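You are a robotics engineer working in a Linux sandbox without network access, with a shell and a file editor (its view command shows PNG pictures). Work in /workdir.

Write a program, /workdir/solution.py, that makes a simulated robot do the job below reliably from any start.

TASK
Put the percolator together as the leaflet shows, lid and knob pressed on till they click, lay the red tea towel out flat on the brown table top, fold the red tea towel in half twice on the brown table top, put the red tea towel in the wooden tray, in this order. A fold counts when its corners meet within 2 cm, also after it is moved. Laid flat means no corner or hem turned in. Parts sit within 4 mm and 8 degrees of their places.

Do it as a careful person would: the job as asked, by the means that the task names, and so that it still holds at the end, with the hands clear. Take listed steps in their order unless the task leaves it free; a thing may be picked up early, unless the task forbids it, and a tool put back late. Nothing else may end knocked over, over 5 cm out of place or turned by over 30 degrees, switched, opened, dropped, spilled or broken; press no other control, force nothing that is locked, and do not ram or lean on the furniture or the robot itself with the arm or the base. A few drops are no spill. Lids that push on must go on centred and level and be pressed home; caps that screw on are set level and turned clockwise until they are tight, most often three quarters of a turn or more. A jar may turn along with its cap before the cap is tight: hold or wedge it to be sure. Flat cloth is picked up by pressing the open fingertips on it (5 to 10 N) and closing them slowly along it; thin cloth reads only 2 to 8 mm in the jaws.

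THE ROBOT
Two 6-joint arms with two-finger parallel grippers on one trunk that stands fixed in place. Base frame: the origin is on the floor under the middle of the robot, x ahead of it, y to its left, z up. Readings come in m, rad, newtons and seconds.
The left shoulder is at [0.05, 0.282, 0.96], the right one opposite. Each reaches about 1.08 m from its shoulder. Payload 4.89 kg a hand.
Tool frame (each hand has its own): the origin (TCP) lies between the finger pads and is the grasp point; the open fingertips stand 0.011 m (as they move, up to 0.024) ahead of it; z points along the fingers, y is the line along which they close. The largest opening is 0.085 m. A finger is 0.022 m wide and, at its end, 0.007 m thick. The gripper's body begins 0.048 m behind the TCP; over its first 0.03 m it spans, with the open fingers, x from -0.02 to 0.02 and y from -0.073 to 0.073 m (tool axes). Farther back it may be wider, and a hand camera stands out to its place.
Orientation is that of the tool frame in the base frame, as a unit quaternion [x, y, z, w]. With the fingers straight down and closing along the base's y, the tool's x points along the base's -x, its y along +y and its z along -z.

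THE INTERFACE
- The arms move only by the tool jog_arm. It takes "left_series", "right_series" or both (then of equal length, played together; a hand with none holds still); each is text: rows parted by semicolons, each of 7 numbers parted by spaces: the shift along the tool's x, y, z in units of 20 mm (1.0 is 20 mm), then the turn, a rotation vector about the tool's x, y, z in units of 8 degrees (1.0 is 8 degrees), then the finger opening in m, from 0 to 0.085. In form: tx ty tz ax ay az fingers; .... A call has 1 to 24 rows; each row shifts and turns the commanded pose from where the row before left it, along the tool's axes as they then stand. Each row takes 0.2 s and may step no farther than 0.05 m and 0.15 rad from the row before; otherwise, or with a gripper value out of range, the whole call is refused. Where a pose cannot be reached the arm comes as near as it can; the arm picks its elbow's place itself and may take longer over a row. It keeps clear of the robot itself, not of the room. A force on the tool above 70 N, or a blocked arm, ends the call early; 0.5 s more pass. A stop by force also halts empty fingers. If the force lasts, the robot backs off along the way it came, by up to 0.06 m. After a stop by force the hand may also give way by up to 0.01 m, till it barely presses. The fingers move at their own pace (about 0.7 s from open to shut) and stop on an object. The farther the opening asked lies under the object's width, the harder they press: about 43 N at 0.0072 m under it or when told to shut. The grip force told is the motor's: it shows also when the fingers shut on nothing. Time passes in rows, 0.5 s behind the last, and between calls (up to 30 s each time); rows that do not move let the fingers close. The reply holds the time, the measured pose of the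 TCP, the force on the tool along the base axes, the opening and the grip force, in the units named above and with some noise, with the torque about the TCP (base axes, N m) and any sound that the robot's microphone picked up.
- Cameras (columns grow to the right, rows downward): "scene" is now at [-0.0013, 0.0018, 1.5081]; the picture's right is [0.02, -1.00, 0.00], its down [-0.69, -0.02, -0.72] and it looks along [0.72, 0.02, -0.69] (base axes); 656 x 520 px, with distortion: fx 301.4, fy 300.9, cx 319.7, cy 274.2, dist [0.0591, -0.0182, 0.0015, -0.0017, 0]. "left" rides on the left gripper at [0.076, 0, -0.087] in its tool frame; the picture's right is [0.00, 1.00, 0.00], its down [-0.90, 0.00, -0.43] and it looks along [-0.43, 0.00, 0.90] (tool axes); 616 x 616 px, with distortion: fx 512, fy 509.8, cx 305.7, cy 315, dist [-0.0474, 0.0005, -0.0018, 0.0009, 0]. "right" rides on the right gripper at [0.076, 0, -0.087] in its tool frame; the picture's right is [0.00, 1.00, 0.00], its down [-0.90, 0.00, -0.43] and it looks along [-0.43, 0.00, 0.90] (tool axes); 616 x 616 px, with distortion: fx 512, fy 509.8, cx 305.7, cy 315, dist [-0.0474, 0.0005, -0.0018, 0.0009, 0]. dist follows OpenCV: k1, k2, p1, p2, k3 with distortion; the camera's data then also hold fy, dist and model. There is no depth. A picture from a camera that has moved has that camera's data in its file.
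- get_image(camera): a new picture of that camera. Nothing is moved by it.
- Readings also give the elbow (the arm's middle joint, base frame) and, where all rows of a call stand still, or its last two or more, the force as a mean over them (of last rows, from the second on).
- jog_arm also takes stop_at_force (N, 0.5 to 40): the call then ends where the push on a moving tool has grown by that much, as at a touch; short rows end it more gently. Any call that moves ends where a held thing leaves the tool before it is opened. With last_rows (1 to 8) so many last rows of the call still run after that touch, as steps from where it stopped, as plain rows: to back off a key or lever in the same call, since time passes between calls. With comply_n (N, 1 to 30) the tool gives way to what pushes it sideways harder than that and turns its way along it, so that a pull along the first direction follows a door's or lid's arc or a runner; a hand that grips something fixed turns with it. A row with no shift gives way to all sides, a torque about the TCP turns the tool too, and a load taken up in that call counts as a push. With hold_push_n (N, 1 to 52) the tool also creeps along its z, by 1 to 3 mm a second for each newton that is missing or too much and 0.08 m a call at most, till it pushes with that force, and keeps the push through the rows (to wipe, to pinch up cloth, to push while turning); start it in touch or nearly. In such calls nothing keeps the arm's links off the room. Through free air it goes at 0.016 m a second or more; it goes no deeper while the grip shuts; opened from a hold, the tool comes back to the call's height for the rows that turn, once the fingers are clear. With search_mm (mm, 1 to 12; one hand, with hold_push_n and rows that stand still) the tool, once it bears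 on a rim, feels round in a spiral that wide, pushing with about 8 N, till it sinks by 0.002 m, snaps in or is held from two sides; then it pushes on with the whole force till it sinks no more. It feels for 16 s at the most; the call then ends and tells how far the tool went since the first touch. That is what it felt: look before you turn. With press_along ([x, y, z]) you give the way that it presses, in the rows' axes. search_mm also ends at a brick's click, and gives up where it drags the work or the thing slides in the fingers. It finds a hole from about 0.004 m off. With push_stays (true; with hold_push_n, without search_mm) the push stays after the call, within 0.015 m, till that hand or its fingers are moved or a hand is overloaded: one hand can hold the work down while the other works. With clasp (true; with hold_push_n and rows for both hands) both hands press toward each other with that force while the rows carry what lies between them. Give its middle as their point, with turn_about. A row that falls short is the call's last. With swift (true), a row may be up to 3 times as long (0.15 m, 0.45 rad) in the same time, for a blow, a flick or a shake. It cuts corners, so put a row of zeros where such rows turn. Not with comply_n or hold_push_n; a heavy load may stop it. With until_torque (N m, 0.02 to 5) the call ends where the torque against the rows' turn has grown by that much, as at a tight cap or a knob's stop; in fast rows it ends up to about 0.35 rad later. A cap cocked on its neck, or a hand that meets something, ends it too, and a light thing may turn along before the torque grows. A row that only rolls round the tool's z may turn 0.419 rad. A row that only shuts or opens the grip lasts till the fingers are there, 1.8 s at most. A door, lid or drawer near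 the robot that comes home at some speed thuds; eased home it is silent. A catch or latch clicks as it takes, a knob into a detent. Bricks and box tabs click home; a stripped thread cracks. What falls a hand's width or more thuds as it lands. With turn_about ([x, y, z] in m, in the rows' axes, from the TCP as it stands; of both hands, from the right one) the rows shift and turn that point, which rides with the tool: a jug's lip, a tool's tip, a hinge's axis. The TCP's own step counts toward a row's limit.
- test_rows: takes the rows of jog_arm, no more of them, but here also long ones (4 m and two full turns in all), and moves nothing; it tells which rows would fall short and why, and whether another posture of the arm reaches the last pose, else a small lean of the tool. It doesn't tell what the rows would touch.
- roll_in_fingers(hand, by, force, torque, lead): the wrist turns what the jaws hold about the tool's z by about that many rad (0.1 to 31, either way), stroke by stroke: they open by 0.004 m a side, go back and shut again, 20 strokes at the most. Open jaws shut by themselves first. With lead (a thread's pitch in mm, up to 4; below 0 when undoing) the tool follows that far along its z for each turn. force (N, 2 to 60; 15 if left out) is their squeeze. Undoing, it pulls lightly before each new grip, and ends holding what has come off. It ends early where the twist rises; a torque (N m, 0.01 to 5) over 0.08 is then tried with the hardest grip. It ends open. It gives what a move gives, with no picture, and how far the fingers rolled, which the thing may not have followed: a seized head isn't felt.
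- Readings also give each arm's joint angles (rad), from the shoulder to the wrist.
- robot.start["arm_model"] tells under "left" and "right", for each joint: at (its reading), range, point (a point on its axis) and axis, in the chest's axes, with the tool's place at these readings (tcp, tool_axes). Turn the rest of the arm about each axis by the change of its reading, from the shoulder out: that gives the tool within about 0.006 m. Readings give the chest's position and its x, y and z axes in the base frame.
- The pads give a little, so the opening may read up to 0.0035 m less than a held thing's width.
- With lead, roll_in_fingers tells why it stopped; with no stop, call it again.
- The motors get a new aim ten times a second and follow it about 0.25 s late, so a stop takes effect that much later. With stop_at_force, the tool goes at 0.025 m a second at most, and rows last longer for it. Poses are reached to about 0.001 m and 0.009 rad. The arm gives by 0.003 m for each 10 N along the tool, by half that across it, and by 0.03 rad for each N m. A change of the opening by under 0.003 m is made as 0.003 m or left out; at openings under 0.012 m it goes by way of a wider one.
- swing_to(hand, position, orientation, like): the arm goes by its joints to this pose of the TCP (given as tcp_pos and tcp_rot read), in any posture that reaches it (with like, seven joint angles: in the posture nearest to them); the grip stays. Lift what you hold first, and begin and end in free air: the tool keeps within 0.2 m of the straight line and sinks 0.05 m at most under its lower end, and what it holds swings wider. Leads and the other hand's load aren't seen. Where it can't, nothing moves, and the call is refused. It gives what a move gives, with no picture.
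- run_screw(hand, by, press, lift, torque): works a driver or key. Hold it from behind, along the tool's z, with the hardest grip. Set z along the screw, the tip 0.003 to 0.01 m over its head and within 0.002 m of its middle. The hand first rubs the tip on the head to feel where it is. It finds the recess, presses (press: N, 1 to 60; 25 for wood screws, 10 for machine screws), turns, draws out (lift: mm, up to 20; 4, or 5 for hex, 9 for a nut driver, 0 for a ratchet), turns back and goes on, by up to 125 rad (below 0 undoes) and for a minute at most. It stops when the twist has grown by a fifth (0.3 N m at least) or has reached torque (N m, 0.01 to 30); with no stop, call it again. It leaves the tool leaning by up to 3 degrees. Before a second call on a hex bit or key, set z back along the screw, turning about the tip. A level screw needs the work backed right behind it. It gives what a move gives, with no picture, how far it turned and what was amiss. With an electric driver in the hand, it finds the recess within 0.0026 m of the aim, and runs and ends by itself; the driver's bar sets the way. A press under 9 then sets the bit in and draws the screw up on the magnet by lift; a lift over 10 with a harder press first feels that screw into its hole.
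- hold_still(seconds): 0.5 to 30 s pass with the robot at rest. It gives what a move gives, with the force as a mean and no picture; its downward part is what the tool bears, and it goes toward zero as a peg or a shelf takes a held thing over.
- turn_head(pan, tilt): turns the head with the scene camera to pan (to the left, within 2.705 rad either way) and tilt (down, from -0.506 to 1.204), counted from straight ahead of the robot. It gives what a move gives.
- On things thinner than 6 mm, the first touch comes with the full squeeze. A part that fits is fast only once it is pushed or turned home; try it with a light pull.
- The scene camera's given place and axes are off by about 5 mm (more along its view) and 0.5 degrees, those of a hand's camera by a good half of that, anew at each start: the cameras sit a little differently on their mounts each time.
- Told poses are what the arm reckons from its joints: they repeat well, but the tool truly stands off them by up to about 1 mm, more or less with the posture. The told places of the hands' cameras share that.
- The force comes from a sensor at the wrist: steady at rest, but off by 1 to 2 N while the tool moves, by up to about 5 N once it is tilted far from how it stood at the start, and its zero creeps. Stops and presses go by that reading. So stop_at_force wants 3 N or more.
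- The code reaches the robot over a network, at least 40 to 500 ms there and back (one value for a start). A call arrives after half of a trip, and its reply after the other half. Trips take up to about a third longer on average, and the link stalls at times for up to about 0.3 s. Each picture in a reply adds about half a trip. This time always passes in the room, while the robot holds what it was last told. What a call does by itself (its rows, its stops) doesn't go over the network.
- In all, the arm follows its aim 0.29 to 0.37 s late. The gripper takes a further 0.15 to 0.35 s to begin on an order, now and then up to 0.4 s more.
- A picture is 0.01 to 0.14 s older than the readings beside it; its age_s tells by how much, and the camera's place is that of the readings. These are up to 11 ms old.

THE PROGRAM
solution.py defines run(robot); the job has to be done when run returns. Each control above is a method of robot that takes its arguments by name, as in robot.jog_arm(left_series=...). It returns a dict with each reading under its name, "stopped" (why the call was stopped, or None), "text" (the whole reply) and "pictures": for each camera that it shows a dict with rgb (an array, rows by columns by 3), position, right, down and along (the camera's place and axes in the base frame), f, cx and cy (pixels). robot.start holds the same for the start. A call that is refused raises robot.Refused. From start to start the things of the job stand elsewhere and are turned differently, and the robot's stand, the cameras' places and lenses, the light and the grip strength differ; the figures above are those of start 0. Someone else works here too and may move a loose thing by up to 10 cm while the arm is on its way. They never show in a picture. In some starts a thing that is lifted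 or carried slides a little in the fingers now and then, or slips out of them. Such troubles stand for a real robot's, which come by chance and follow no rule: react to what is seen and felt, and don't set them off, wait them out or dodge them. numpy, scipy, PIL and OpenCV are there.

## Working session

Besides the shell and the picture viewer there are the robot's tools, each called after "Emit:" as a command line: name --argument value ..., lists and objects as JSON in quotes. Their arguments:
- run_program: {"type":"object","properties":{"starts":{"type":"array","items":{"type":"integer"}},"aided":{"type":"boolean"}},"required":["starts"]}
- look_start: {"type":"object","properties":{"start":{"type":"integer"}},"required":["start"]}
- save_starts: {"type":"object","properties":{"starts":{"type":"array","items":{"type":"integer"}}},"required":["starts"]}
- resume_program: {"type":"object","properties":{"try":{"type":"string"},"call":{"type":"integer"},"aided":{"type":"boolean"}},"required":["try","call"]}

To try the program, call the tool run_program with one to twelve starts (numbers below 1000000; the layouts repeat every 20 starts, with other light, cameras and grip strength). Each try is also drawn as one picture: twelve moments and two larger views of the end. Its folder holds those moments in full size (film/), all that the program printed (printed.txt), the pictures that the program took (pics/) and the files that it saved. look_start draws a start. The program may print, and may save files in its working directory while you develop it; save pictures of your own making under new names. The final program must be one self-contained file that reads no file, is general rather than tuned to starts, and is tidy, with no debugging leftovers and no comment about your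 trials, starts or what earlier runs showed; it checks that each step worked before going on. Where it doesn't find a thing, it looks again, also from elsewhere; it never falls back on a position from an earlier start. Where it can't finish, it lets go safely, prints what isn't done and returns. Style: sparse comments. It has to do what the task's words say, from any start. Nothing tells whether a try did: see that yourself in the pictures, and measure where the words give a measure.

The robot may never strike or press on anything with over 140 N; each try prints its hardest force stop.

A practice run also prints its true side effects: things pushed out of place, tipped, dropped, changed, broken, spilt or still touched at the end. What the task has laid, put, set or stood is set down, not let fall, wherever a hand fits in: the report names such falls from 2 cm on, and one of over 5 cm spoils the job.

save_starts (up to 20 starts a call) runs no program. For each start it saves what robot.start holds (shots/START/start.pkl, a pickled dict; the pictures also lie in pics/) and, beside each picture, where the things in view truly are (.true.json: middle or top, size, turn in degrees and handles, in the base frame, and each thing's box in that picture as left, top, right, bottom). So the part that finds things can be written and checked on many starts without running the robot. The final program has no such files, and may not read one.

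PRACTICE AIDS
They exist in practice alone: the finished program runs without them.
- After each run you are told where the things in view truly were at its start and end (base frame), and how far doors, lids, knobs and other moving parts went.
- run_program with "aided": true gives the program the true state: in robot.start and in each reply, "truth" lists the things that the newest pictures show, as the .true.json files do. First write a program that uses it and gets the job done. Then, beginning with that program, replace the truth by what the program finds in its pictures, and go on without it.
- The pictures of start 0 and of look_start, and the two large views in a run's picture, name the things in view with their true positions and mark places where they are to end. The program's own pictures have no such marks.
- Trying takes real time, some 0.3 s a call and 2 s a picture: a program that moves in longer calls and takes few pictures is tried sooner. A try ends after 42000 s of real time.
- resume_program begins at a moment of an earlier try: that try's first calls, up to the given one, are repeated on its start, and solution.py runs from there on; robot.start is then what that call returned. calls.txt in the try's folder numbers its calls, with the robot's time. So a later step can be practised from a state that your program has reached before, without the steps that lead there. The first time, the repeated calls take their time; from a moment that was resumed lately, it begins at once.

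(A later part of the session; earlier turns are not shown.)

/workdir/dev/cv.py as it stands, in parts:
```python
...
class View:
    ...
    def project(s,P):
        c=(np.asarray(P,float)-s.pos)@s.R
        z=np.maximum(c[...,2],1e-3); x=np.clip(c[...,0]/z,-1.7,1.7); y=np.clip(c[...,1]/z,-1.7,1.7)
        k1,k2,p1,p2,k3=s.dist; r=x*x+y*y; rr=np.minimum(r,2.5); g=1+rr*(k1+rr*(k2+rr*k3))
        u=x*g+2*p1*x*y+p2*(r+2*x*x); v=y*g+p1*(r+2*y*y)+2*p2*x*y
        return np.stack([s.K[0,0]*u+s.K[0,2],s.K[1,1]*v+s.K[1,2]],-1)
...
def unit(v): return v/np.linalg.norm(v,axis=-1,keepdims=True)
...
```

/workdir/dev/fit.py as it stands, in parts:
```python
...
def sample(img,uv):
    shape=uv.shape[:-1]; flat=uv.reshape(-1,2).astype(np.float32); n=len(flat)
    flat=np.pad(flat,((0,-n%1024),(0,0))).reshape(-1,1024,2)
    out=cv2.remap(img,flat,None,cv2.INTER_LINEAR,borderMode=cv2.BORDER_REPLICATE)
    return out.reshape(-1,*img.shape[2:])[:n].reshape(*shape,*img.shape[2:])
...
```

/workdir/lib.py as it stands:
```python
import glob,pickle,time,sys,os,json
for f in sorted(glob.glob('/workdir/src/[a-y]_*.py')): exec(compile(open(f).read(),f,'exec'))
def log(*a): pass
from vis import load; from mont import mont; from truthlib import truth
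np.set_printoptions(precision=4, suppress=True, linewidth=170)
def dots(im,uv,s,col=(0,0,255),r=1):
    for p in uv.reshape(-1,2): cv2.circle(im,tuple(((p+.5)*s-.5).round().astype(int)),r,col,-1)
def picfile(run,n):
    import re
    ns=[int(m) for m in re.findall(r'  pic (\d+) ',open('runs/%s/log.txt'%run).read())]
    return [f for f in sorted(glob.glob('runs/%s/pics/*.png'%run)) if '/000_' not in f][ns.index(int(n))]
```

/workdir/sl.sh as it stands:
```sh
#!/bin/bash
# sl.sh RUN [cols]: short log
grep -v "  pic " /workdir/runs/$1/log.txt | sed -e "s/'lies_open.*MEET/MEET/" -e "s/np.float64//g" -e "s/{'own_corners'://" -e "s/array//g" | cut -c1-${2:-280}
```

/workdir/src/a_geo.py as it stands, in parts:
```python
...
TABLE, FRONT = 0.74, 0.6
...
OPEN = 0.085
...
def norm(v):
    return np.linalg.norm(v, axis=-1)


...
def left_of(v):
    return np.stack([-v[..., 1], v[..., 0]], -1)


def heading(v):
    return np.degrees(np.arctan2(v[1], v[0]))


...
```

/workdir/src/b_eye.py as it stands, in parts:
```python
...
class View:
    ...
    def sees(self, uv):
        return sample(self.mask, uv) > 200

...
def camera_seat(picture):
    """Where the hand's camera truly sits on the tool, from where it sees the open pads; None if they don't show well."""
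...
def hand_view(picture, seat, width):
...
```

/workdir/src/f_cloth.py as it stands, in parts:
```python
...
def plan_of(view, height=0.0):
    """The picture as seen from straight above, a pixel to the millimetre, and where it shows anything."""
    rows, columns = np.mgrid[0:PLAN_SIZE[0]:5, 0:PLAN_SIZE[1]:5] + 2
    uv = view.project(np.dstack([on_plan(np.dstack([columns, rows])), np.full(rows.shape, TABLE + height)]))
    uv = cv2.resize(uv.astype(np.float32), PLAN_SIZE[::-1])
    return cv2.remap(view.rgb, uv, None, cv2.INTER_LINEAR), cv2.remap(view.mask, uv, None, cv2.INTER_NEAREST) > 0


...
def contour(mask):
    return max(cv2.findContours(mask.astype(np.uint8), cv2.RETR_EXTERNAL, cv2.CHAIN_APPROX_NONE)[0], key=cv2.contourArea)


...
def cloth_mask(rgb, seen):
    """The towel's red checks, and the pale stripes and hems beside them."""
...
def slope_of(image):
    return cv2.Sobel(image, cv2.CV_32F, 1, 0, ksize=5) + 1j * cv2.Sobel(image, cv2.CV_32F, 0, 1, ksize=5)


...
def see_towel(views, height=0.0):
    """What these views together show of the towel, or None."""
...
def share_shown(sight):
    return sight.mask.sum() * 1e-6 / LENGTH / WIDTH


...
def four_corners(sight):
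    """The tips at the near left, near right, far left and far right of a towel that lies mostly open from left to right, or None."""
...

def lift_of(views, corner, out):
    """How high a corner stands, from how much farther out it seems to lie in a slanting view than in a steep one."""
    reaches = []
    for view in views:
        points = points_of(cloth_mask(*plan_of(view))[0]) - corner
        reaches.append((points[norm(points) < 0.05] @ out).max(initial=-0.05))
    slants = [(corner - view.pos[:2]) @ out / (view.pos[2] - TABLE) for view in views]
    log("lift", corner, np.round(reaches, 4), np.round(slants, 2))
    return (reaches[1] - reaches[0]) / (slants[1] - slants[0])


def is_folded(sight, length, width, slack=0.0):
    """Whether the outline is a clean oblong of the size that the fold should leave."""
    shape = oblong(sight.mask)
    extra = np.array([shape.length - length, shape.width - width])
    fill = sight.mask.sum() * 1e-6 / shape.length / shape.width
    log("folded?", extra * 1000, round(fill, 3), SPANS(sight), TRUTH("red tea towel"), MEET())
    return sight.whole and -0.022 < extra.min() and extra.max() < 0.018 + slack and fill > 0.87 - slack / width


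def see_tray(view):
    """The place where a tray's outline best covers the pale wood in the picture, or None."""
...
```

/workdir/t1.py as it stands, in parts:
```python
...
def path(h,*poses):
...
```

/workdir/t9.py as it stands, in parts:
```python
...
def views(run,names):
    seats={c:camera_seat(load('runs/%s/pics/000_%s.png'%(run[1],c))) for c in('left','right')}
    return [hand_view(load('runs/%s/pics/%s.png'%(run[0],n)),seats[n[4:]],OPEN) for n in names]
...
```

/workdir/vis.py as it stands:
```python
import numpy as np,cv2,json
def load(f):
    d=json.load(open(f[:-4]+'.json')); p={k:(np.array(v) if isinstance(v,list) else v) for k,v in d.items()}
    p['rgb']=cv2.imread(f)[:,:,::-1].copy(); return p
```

```bash
cd /workdir; ./sl.sh 049_start1001 260 | grep -v "^.....\? \(over\|shut\|down\|opened\|level\|moved\)"
```

```text
388.4 sight True [0.7794 0.0023] [([0.64, -0.206], 90, (0.71)), ([0.641, 0.211], 94, (0.52)), ([0.916, -0.205], 95, (0.42)), ([0.923, 0.203], 80, (-0.16))]  [[0.642, 0.212, 0.741], [0.914, 0.197, 0.762], [0.916, -0.203, 0.741], [0.64, -0.205, 0.742]], 'lies_op
388.4 flat? 0.999 [0.417  0.4085 0.2815 0.276  0.4984 0.4976] [(94, (0.52)), (90, (0.71)), (80, (-0.16)), (95, (0.42))]  [[0.642, 0.212, 0.741], [0.914, 0.197, 0.762], [0.916, -0.203, 0.741], [0.64, -0.205, 0.742]], 'lies_open': 1.0, 'top_z': 0.762}
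393.9 lift [0.6414 0.2109] [-0.0003  0.023 ] [0.1  1.09]
393.9 lift [0.9228 0.2034] [0.0013 0.014 ] [0.56 1.09]
398.6 lift [ 0.64   -0.2061] [-0.0015  0.0028] [0.1  1.08]
398.6 lift [ 0.916 -0.205] [-0.0015 -0.    ] [0.55 1.08]
398.6 raised [(23.6), (23.9), (4.3), (2.6)]  [[0.642, 0.212, 0.741], [0.914, 0.197, 0.762], [0.916, -0.203, 0.741], [0.64, -0.205, 0.742]], 'lies_open': 1.0, 'top_z': 0.762}
398.6 iron [0.6414 0.2109] [-0.7047  0.7095] 0.082
405.5 anchored [(([0.6793, 0.1724, 0.7702]), 0.0, ([-1., -1.,  1.]))]  [[0.642, 0.212, 0.741], [0.914, 0.197, 0.762], [0.916, -0.203, 0.741], [0.64, -0.205, 0.742]], 'lies_open': 1.0, 'top_z': 0.762} 
411.7 swept [(([0.6494, 0.203 , 0.753 ]), 82.3, ([ 1., -2.,  5.]))]  [[0.638, 0.215, 0.741], [0.912, 0.2, 0.763], [0.913, -0.201, 0.741], [0.64, -0.202, 0.742]], 'lies_open': 1.0, 'top_z': 0.763} 
414.2 iron [0.9228 0.2034] [0.7095 0.7047] 0.082
420.5 anchored [(([0.8842, 0.1646, 0.771 ]), 0.0, ([-1., -0.,  0.]))]  [[0.639, 0.215, 0.741], [0.911, 0.2, 0.763], [0.913, -0.201, 0.741], [0.64, -0.202, 0.742]], 'lies_open': 1.0, 'top_z': 0.763} 
426.8 swept [(([0.9154, 0.1953, 0.7534]), 82.8, ([-1., -2.,  4.]))]  [[0.643, 0.215, 0.741], [0.916, 0.206, 0.751], [0.913, -0.201, 0.741], [0.64, -0.202, 0.742]], 'lies_open': 1.0, 'top_z': 0.751} 
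432.7 sight True [0.7783 0.0054] [([0.639, -0.203], 90, (0.69)), ([0.642, 0.215], 94, (0.51)), ([0.913, -0.203], 94, (0.44)), ([0.921, 0.21], 74, (-0.28))]  [[0.643, 0.215, 0.741], [0.916, 0.207, 0.752], [0.913, -0.201, 0.741], [0.64, -0.202, 0.742]], 'lies_op
432.7 flat? 0.993 [0.4173 0.4134 0.2791 0.2748 0.4986 0.4999] [(94, (0.51)), (90, (0.69)), (74, (-0.28)), (94, (0.44))]  [[0.643, 0.215, 0.741], [0.916, 0.207, 0.752], [0.913, -0.201, 0.741], [0.64, -0.202, 0.742]], 'lies_open': 1.0, 'top_z': 0.752}
438.3 lift [0.6418 0.2148] [-0.0007  0.0227] [0.1  1.09]
438.3 lift [0.9209 0.21  ] [-0.0006  0.0036] [0.57 1.1 ]
443.1 lift [ 0.6385 -0.2025] [-0.0021  0.0014] [0.1  1.08]
443.1 lift [ 0.9134 -0.2034] [-0.0012 -0.0012] [0.55 1.07]
443.1 raised [(23.5), (7.9), (3.6), (0.0)]  [[0.643, 0.215, 0.741], [0.916, 0.207, 0.752], [0.913, -0.201, 0.741], [0.64, -0.202, 0.742]], 'lies_open': 1.0, 'top_z': 0.752}
443.1 == hem True False [(([0.6418, 0.2148]), (0.51)), (([ 0.6385, -0.2025]), (0.69)), (([0.9209, 0.21  ]), (-0.28)), (([ 0.9134, -0.2034]), (0.44))]
470.0 lifted [(([0.6982, 0.1934, 0.7719]), 2.9, ([-0., -0., -1.])), (([ 0.6972, -0.1852,  0.7719]), 2.9, ([-0.,  0.,  0.]))]  [[0.682, 0.215, 0.741], [0.908, 0.207, 0.752], [0.904, -0.203, 0.743], [0.679, -0.203, 0.741]], 'lies_open': 0.86, 'top_z': 0.764} 
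475.8 hung [(([0.5596, 0.1589, 1.0544]), 2.9), (([ 0.5589, -0.1605,  1.0538]), 2.9)]  [[0.555, 0.181, 1.013], [0.551, 0.191, 0.809], [0.565, -0.189, 0.807], [0.55, -0.179, 1.014]], 'lies_open': 0.15, 'top_z': 1.047} 
480.6   !! 50 ["stopped in row 17 (left hand): the force on the tool changed by as much as was asked; the commanded pose now lies on the row's line, as far along as the tool go"]
480.6 taut 0.38340177360048816 [-0.3 -3.4  0. ] [-0.1  3.4  0.2]
487.2 covered 0.97 (0.51-0.03j)  [[0.888, 0.211, 0.747], [0.682, 0.208, 0.741], [0.685, -0.205, 0.741], [0.889, -0.208, 0.746]], 'lies_open': 0.8, 'top_z': 0.779}
497.2 sight True [ 0.8077 -0.0002] [([0.933, -0.209], 88, (0.7)), ([0.688, -0.208], 94, (0.61)), ([0.687, 0.205], 87, (0.44)), ([0.932, 0.21], 83, (0.37))]  [[0.895, 0.205, 0.747], [0.686, 0.207, 0.741], [0.688, -0.207, 0.741], [0.896, -0.207, 0.752]], 'lies_o
497.2 flat? 0.88 [0.4131 0.419  0.2455 0.2447 0.482  0.4837] [(87, (0.44)), (94, (0.61)), (83, (0.37)), (88, (0.7))]  [[0.895, 0.205, 0.747], [0.686, 0.207, 0.741], [0.688, -0.207, 0.741], [0.896, -0.207, 0.752]], 'lies_open': 0.9, 'top_z': 0.752}
497.2 == hem True True [(([0.6865, 0.2053]), (0.44)), (([ 0.6883, -0.2078]), (0.61)), (([0.9319, 0.2101]), (0.37)), (([ 0.9329, -0.209 ]), (0.7))]
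521.3 lifted [(([0.7441, 0.1868, 0.771 ]), 2.4, ([ 0., -1.,  0.])), (([ 0.7441, -0.1868,  0.7724]), 2.9, ([0., 0., 0.]))]  [[0.886, 0.206, 0.747], [0.726, 0.209, 0.741], [0.729, -0.207, 0.741], [0.891, -0.203, 0.752]], 'lies_open': 0.74, 'top_z': 0.765} 
527.0 hung [(([0.9279, 0.1598, 1.0242]), 2.4), (([ 0.9283, -0.1599,  1.0238]), 2.9)]  [[0.999, 0.2, 0.792], [0.947, 0.183, 0.987], [0.936, -0.181, 0.985], [0.964, -0.2, 0.784]], 'lies_open': 0.22, 'top_z': 1.017} 
531.6   !! 81 ["stopped in row 17 (left hand): the force on the tool changed by as much as was asked; the commanded pose now lies on the row's line, as far along as the tool go"]
531.6 taut 0.378800950368396 [ 0.4 -1.8  0.3] [0.8 4.5 0.1]
544.3 smoothed [(([0.6688, 0.1928, 0.7647]), 44.9, ([ 1., -1.,  2.])), (([ 0.6688, -0.1921,  0.765 ]), 45.1, ([1., 2., 3.]))]  [[0.92, 0.205, 0.741], [0.644, 0.214, 0.741], [0.643, -0.208, 0.741], [0.919, -0.206, 0.741]], 'lies_open': 1.0, 'top_z': 0.746} 
547.0 STOP the towel does not lie flat
```

```bash
cd /workdir && grep -n "  pic" runs/049_start1001/log.txt | head -8; cat > t55.py <<'EOF'
from lib import *
run='049_start1001'
fs=[f for f in sorted(glob.glob('runs/%s/pics/*.png'%run)) if '/000_' not in f]; print([os.path.basename(f) for f in fs[:9]])
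ims=[]
for f in fs[4:6]:
    c=f.split('_')[-1][:-4]; v=hand_view(load(f),camera_seat(load('runs/047_start1001/pics/000_%s.png'%c)),OPEN)
    rgb,seen=plan_of(v); m,_=cloth_mask(rgb,seen); im=rgb[:,:,::-1].copy()
    cv2.drawContours(im,[contour(m)],0,(0,255,0),1)
    y0=550 if c=='left' else 180
    ims.append(np.hstack([v.rgb[:,:,::-1],cv2.resize(im[0:370,y0:y0+370][::-1,::-1],(616,616))]))
cv2.imwrite('v/a.png',np.vstack(ims))
EOF
python3 t55.py
```

```text
1:388.4   pic 2 left
2:388.4   pic 3 right
5:388.4   pic 4 left
6:388.4   pic 5 right
7:393.9   pic 7 left
10:398.6   pic 9 right
15:405.5   pic 12 left
17:411.7   pic 14 left
['227_right.png', '230_left.png', '231_right.png', '232_left.png', '233_right.png', '235_left.png', '237_right.png', '240_left.png', '243_left.png']
```

View /workdir/v/a.png

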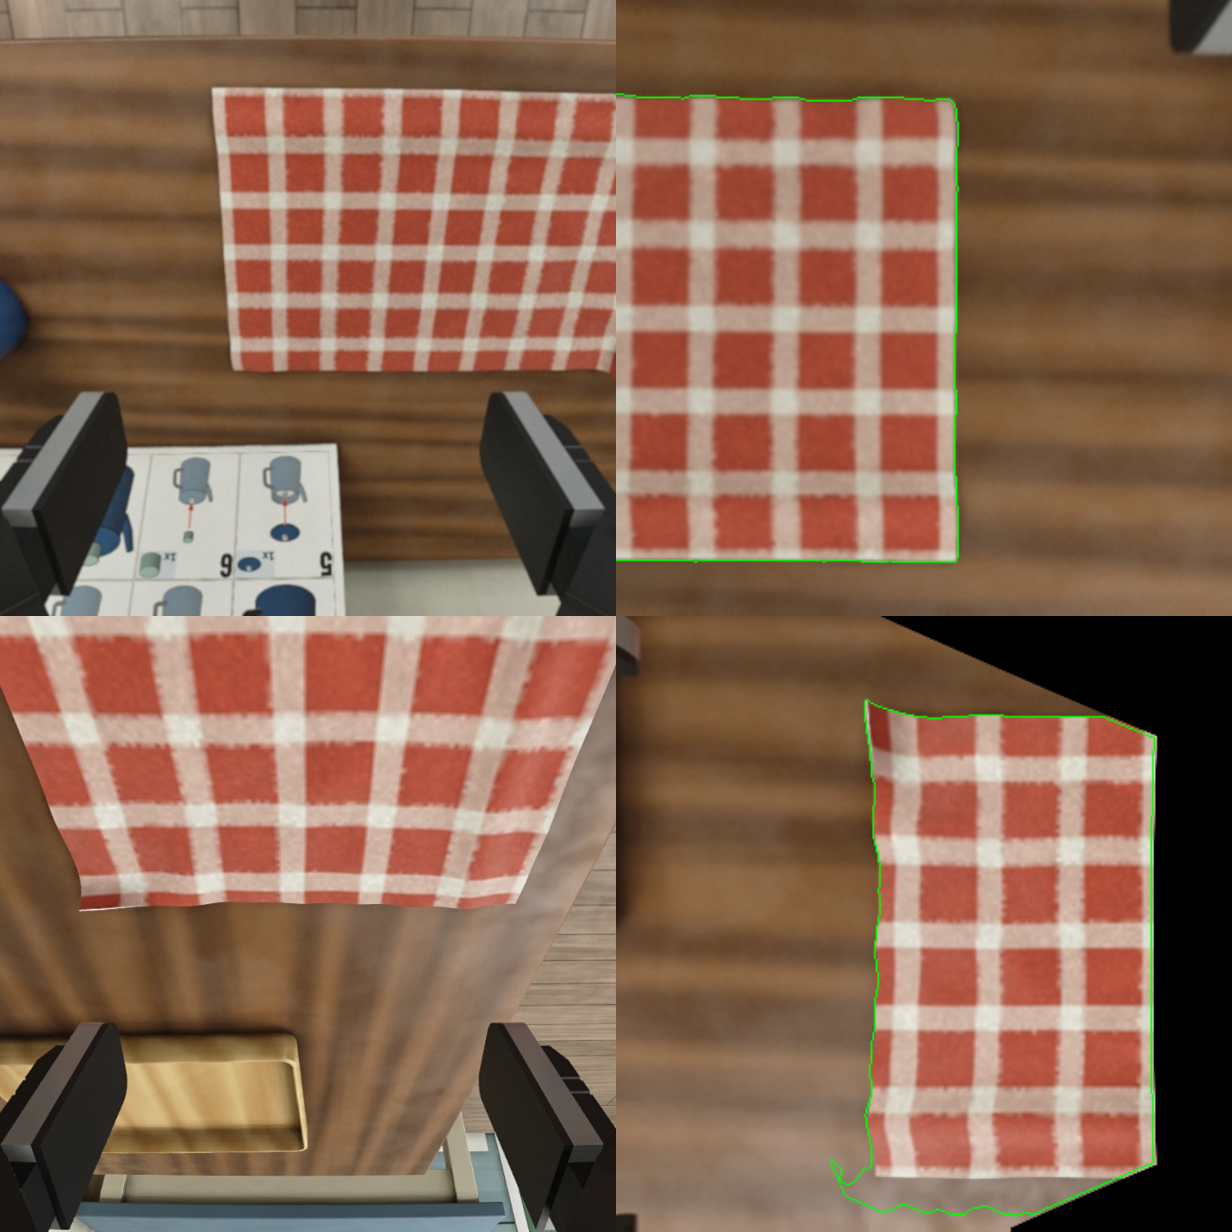

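```bash
cd /workdir && python3 - <<'EOF'
s=open('src/f_cloth.py').read()
a=s.index('def lift_of('); b=s.index('def is_folded(')
s=s[:a]+'''def reach_of(view, corner, out):
    """How far out from this place the sharp lines of the towel's outline and checks extend, as seen against the table."""
    offsets = np.dstack(np.mgrid[-100:101, -100:101]) * 0.0005
    uv = view.project(np.dstack([corner + offsets, np.full(offsets.shape[:2], TABLE)]))
    sharp = (sample(norm(np.abs(slope_of(view.tone))), uv) > 45) & view.sees(uv) & (corner[0] + offsets[..., 0] > FRONT + 0.016)
    labels, _ = ndi.label(ndi.binary_dilation(sharp, iterations=3))
    towel = np.bincount(labels[sharp & (offsets @ out < -0.7 * norm(offsets))], minlength=1).argmax()
    return (offsets[sharp & (labels == towel)] @ out).max(initial=-0.05)


def lift_of(views, corner, out):
    """How high a corner stands, from how much farther out it seems to lie in a slanting view than in a steep one."""
    reaches = [reach_of(view, corner, out) for view in views]
    slants = [(corner - view.pos[:2]) @ out / (view.pos[2] - TABLE) for view in views]
    log("lift", corner, np.round(reaches, 4), np.round(slants, 2))
    return (reaches[1] - reaches[0]) / (slants[1] - slants[0])


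'''+s[b:]
open('src/f_cloth.py','w').write(s)
EOF
cat > t56.py <<'EOF'
from lib import *
def V(f,run): c=f.split('_')[-1][:-4]; return hand_view(load(f),camera_seat(load('runs/%s/pics/000_%s.png'%(run,c))),OPEN)
def tile(v,corner,out,txt):
    offsets=np.dstack(np.mgrid[-100:101,-100:101])*0.0005
    uv=v.project(np.dstack([corner+offsets,np.full(offsets.shape[:2],TABLE)]))
    im=sample(v.rgb,uv)[:,:,::-1].copy(); sharp=sample(norm(np.abs(slope_of(v.tone))),uv)>45
    im[sharp]=im[sharp]*0.5+(0,120,0); r=reach_of(v,corner,out); im[np.abs(offsets@out-r)<0.0003]=255
    im=im[::-1,::-1].copy(); cv2.putText(im,'%s %.1f'%(txt,r*1000),(3,14),0,0.5,(255,255,0),1); return im
ims=[]
def four(views,txt,more=()):
    s=see_towel(views); tips=four_corners(s); left=unit(tips[0].at-tips[1].at)
    for k in range(2):
      for vs in [views]+list(more):
        side=1-2*k
        for tip,near in zip(tips[k::2],(1,-1)): ims.append(tile(vs[k],tip.at,unit(side*left+near*left_of(left)),txt))
for d in sorted(glob.glob('runs/047_start*')):
    fs=[f for f in sorted(glob.glob(d+'/pics/*.png')) if '/000_' not in f]; run=d[5:]
    for a,b in list(zip(fs,fs[1:]))[::-1]:
        if a.endswith('left.png') and b.endswith('right.png'):
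            vs=[V(a,run),V(b,run)]
            if vs[0].tool_pos[2]<1.1: continue
            s=see_towel(vs)
            if s and share_shown(s)>0.94: four(vs,d[-2:]); break
fs=[f for f in sorted(glob.glob('runs/049_start1001/pics/*.png')) if '/000_' not in f]
vs=[V(f,'047_start1001') for f in fs[3:7]]; four(vs[:2],'x',[vs[2:]])
while len(ims)%8: ims.append(ims[0]*0)
cv2.imwrite('v/a.png',np.vstack([np.hstack(ims[i:i+8]) for i in range(0,len(ims),8)]))
EOF
time python3 t56.py
```

```text
real	0m54.333s
user	0m53.457s
sys	0m4.361s
```

View /workdir/v/a.png

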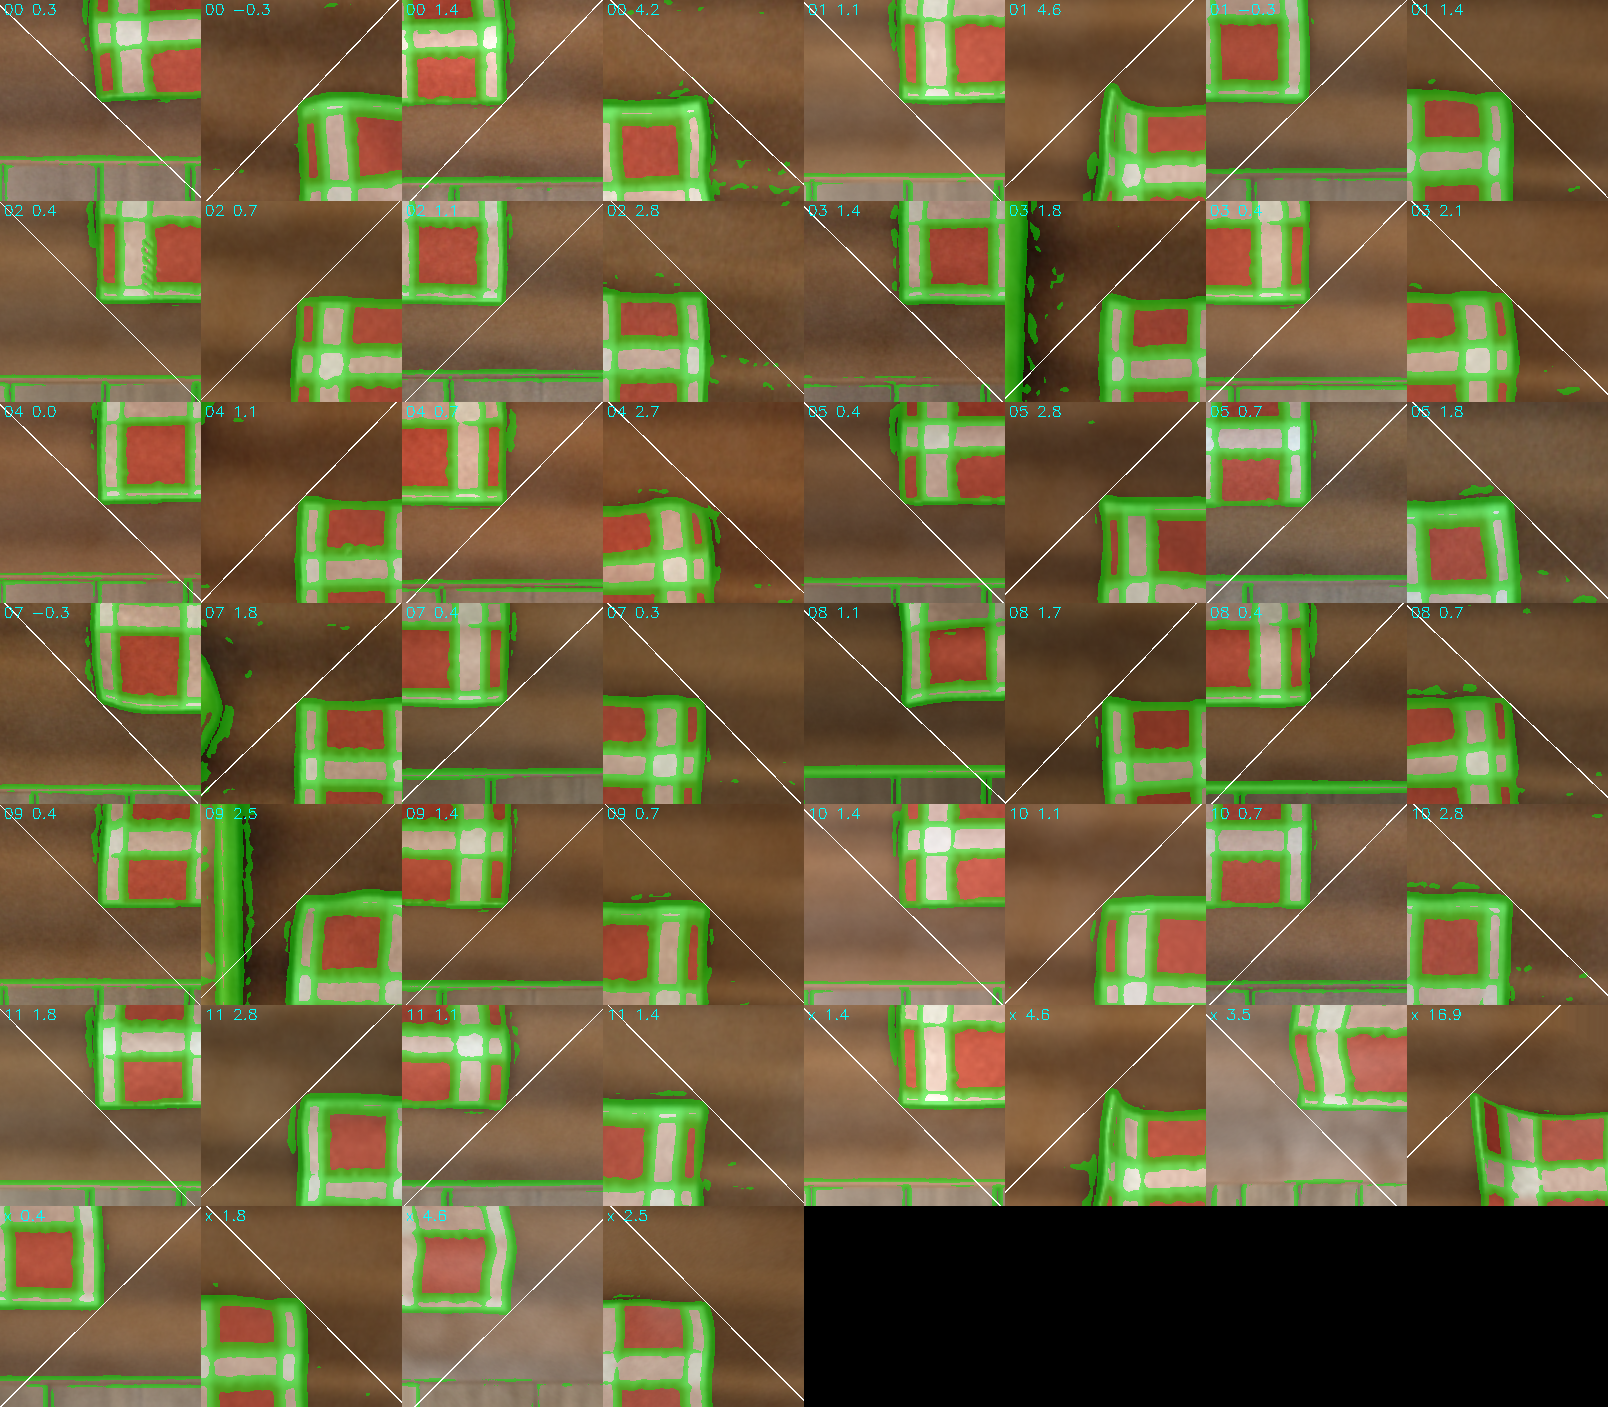

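```bash
cd /workdir && sed -i 's/uv) > 45) \& view.sees(uv) \& (corner/uv) > 65) \& view.sees(uv) \& (corner/; s/binary_dilation(sharp, iterations=3)/binary_dilation(sharp, iterations=2)/' src/f_cloth.py && cat > t57.py <<'EOF'
from lib import *
TR={1000:(0.839,0.455,-89),1001:(0.926,0.482,-87),1002:(0.845,0.449,-118),1003:(0.886,0.357,-92),1004:(0.914,0.404,-111),1005:(0.859,0.425,-59),1007:(0.851,0.428,-120),1008:(0.937,0.469,-72),1009:(0.867,0.333,-89),1010:(0.936,0.412,-119),1011:(0.825,0.487,-70)}
for s,(x,y,a) in TR.items():
    d='runs/047_start%d/pics/'%s; seat=camera_seat(load(d+'000_left.png')); o=[]
    for f in sorted(glob.glob(d+'*.png'))[-16:]:
        if 'right' in f: continue
        v=View(load(f)) if 'scene' in f else hand_view(load(f),seat,OPEN)
        if 'left' in f and v.tool_pos[1]<0.25: continue
        t=see_tray(v)
        o.append('%s%s %s'%(f[-13:-10] if 'scene' in f else f[-12:-9],'S' if 'scene' in f else 'L',t and '(%d %d %d)'%(*((t.centre-(x,y))*1000).round(),round((heading(t.along)-a)%180-90))))
    print(s,*o)
EOF
python3 t57.py
```

```text
1000 320S (-41 -11 0) 322L (7 -1 0) 331S (-41 -11 0) 336S (-41 -17 3) 338L (7 -1 0)
1001 296S (-22 -2 0) 298L (5 0 0) 308S (-21 -13 0) 313S (-22 -13 0) 315L (5 0 0)
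1002 325S (-8 11 0) 327L (-4 2 0) 336S (-18 -10 0) 341S (-7 11 0) 343L (-4 2 0)
1003 531S (-25 -13 1) 533L (7 1 1) 542S (-25 -18 1) 547S (-25 -18 1) 549L (11 6 2)
1004 379S (-8 -2 -1) 381L (-3 -2 0) 390S (-16 -20 -1) 395S (34 -49 89) 397L (-7 -2 0)
1005 255S (-32 -23 0) 257L (-5 -1 0) 267S (-32 -24 0) 272S (-32 -25 0) 274L (-4 -1 0)
1007 349S (-36 -20 -1) 351L (-4 -1 -1) 360S (-37 -21 -1) 365S (-25 -2 -1) 367L (-4 0 -1)
1008 323S (-31 -15 0) 325L (-6 1 0) 334S (-31 -17 -1) 339S (-30 -19 -1) 341L (-10 -1 0)
1009 415S (-25 4 0) 417L (6 0 -1) 426S (-25 -6 -1) 431S (3 -7 0) 433L (6 0 0)
1010 272S (11 7 0) 274L (-10 1 0) 284S (-4 -19 -1) 287S (-4 -19 -1) 292S (62 -14 89) 294L (-10 -1 0)
1011 496S (-32 -12 0) 498L (1 0 0) 507S (-32 -13 0) 512S (-31 -17 -1) 514L (1 0 0)
```

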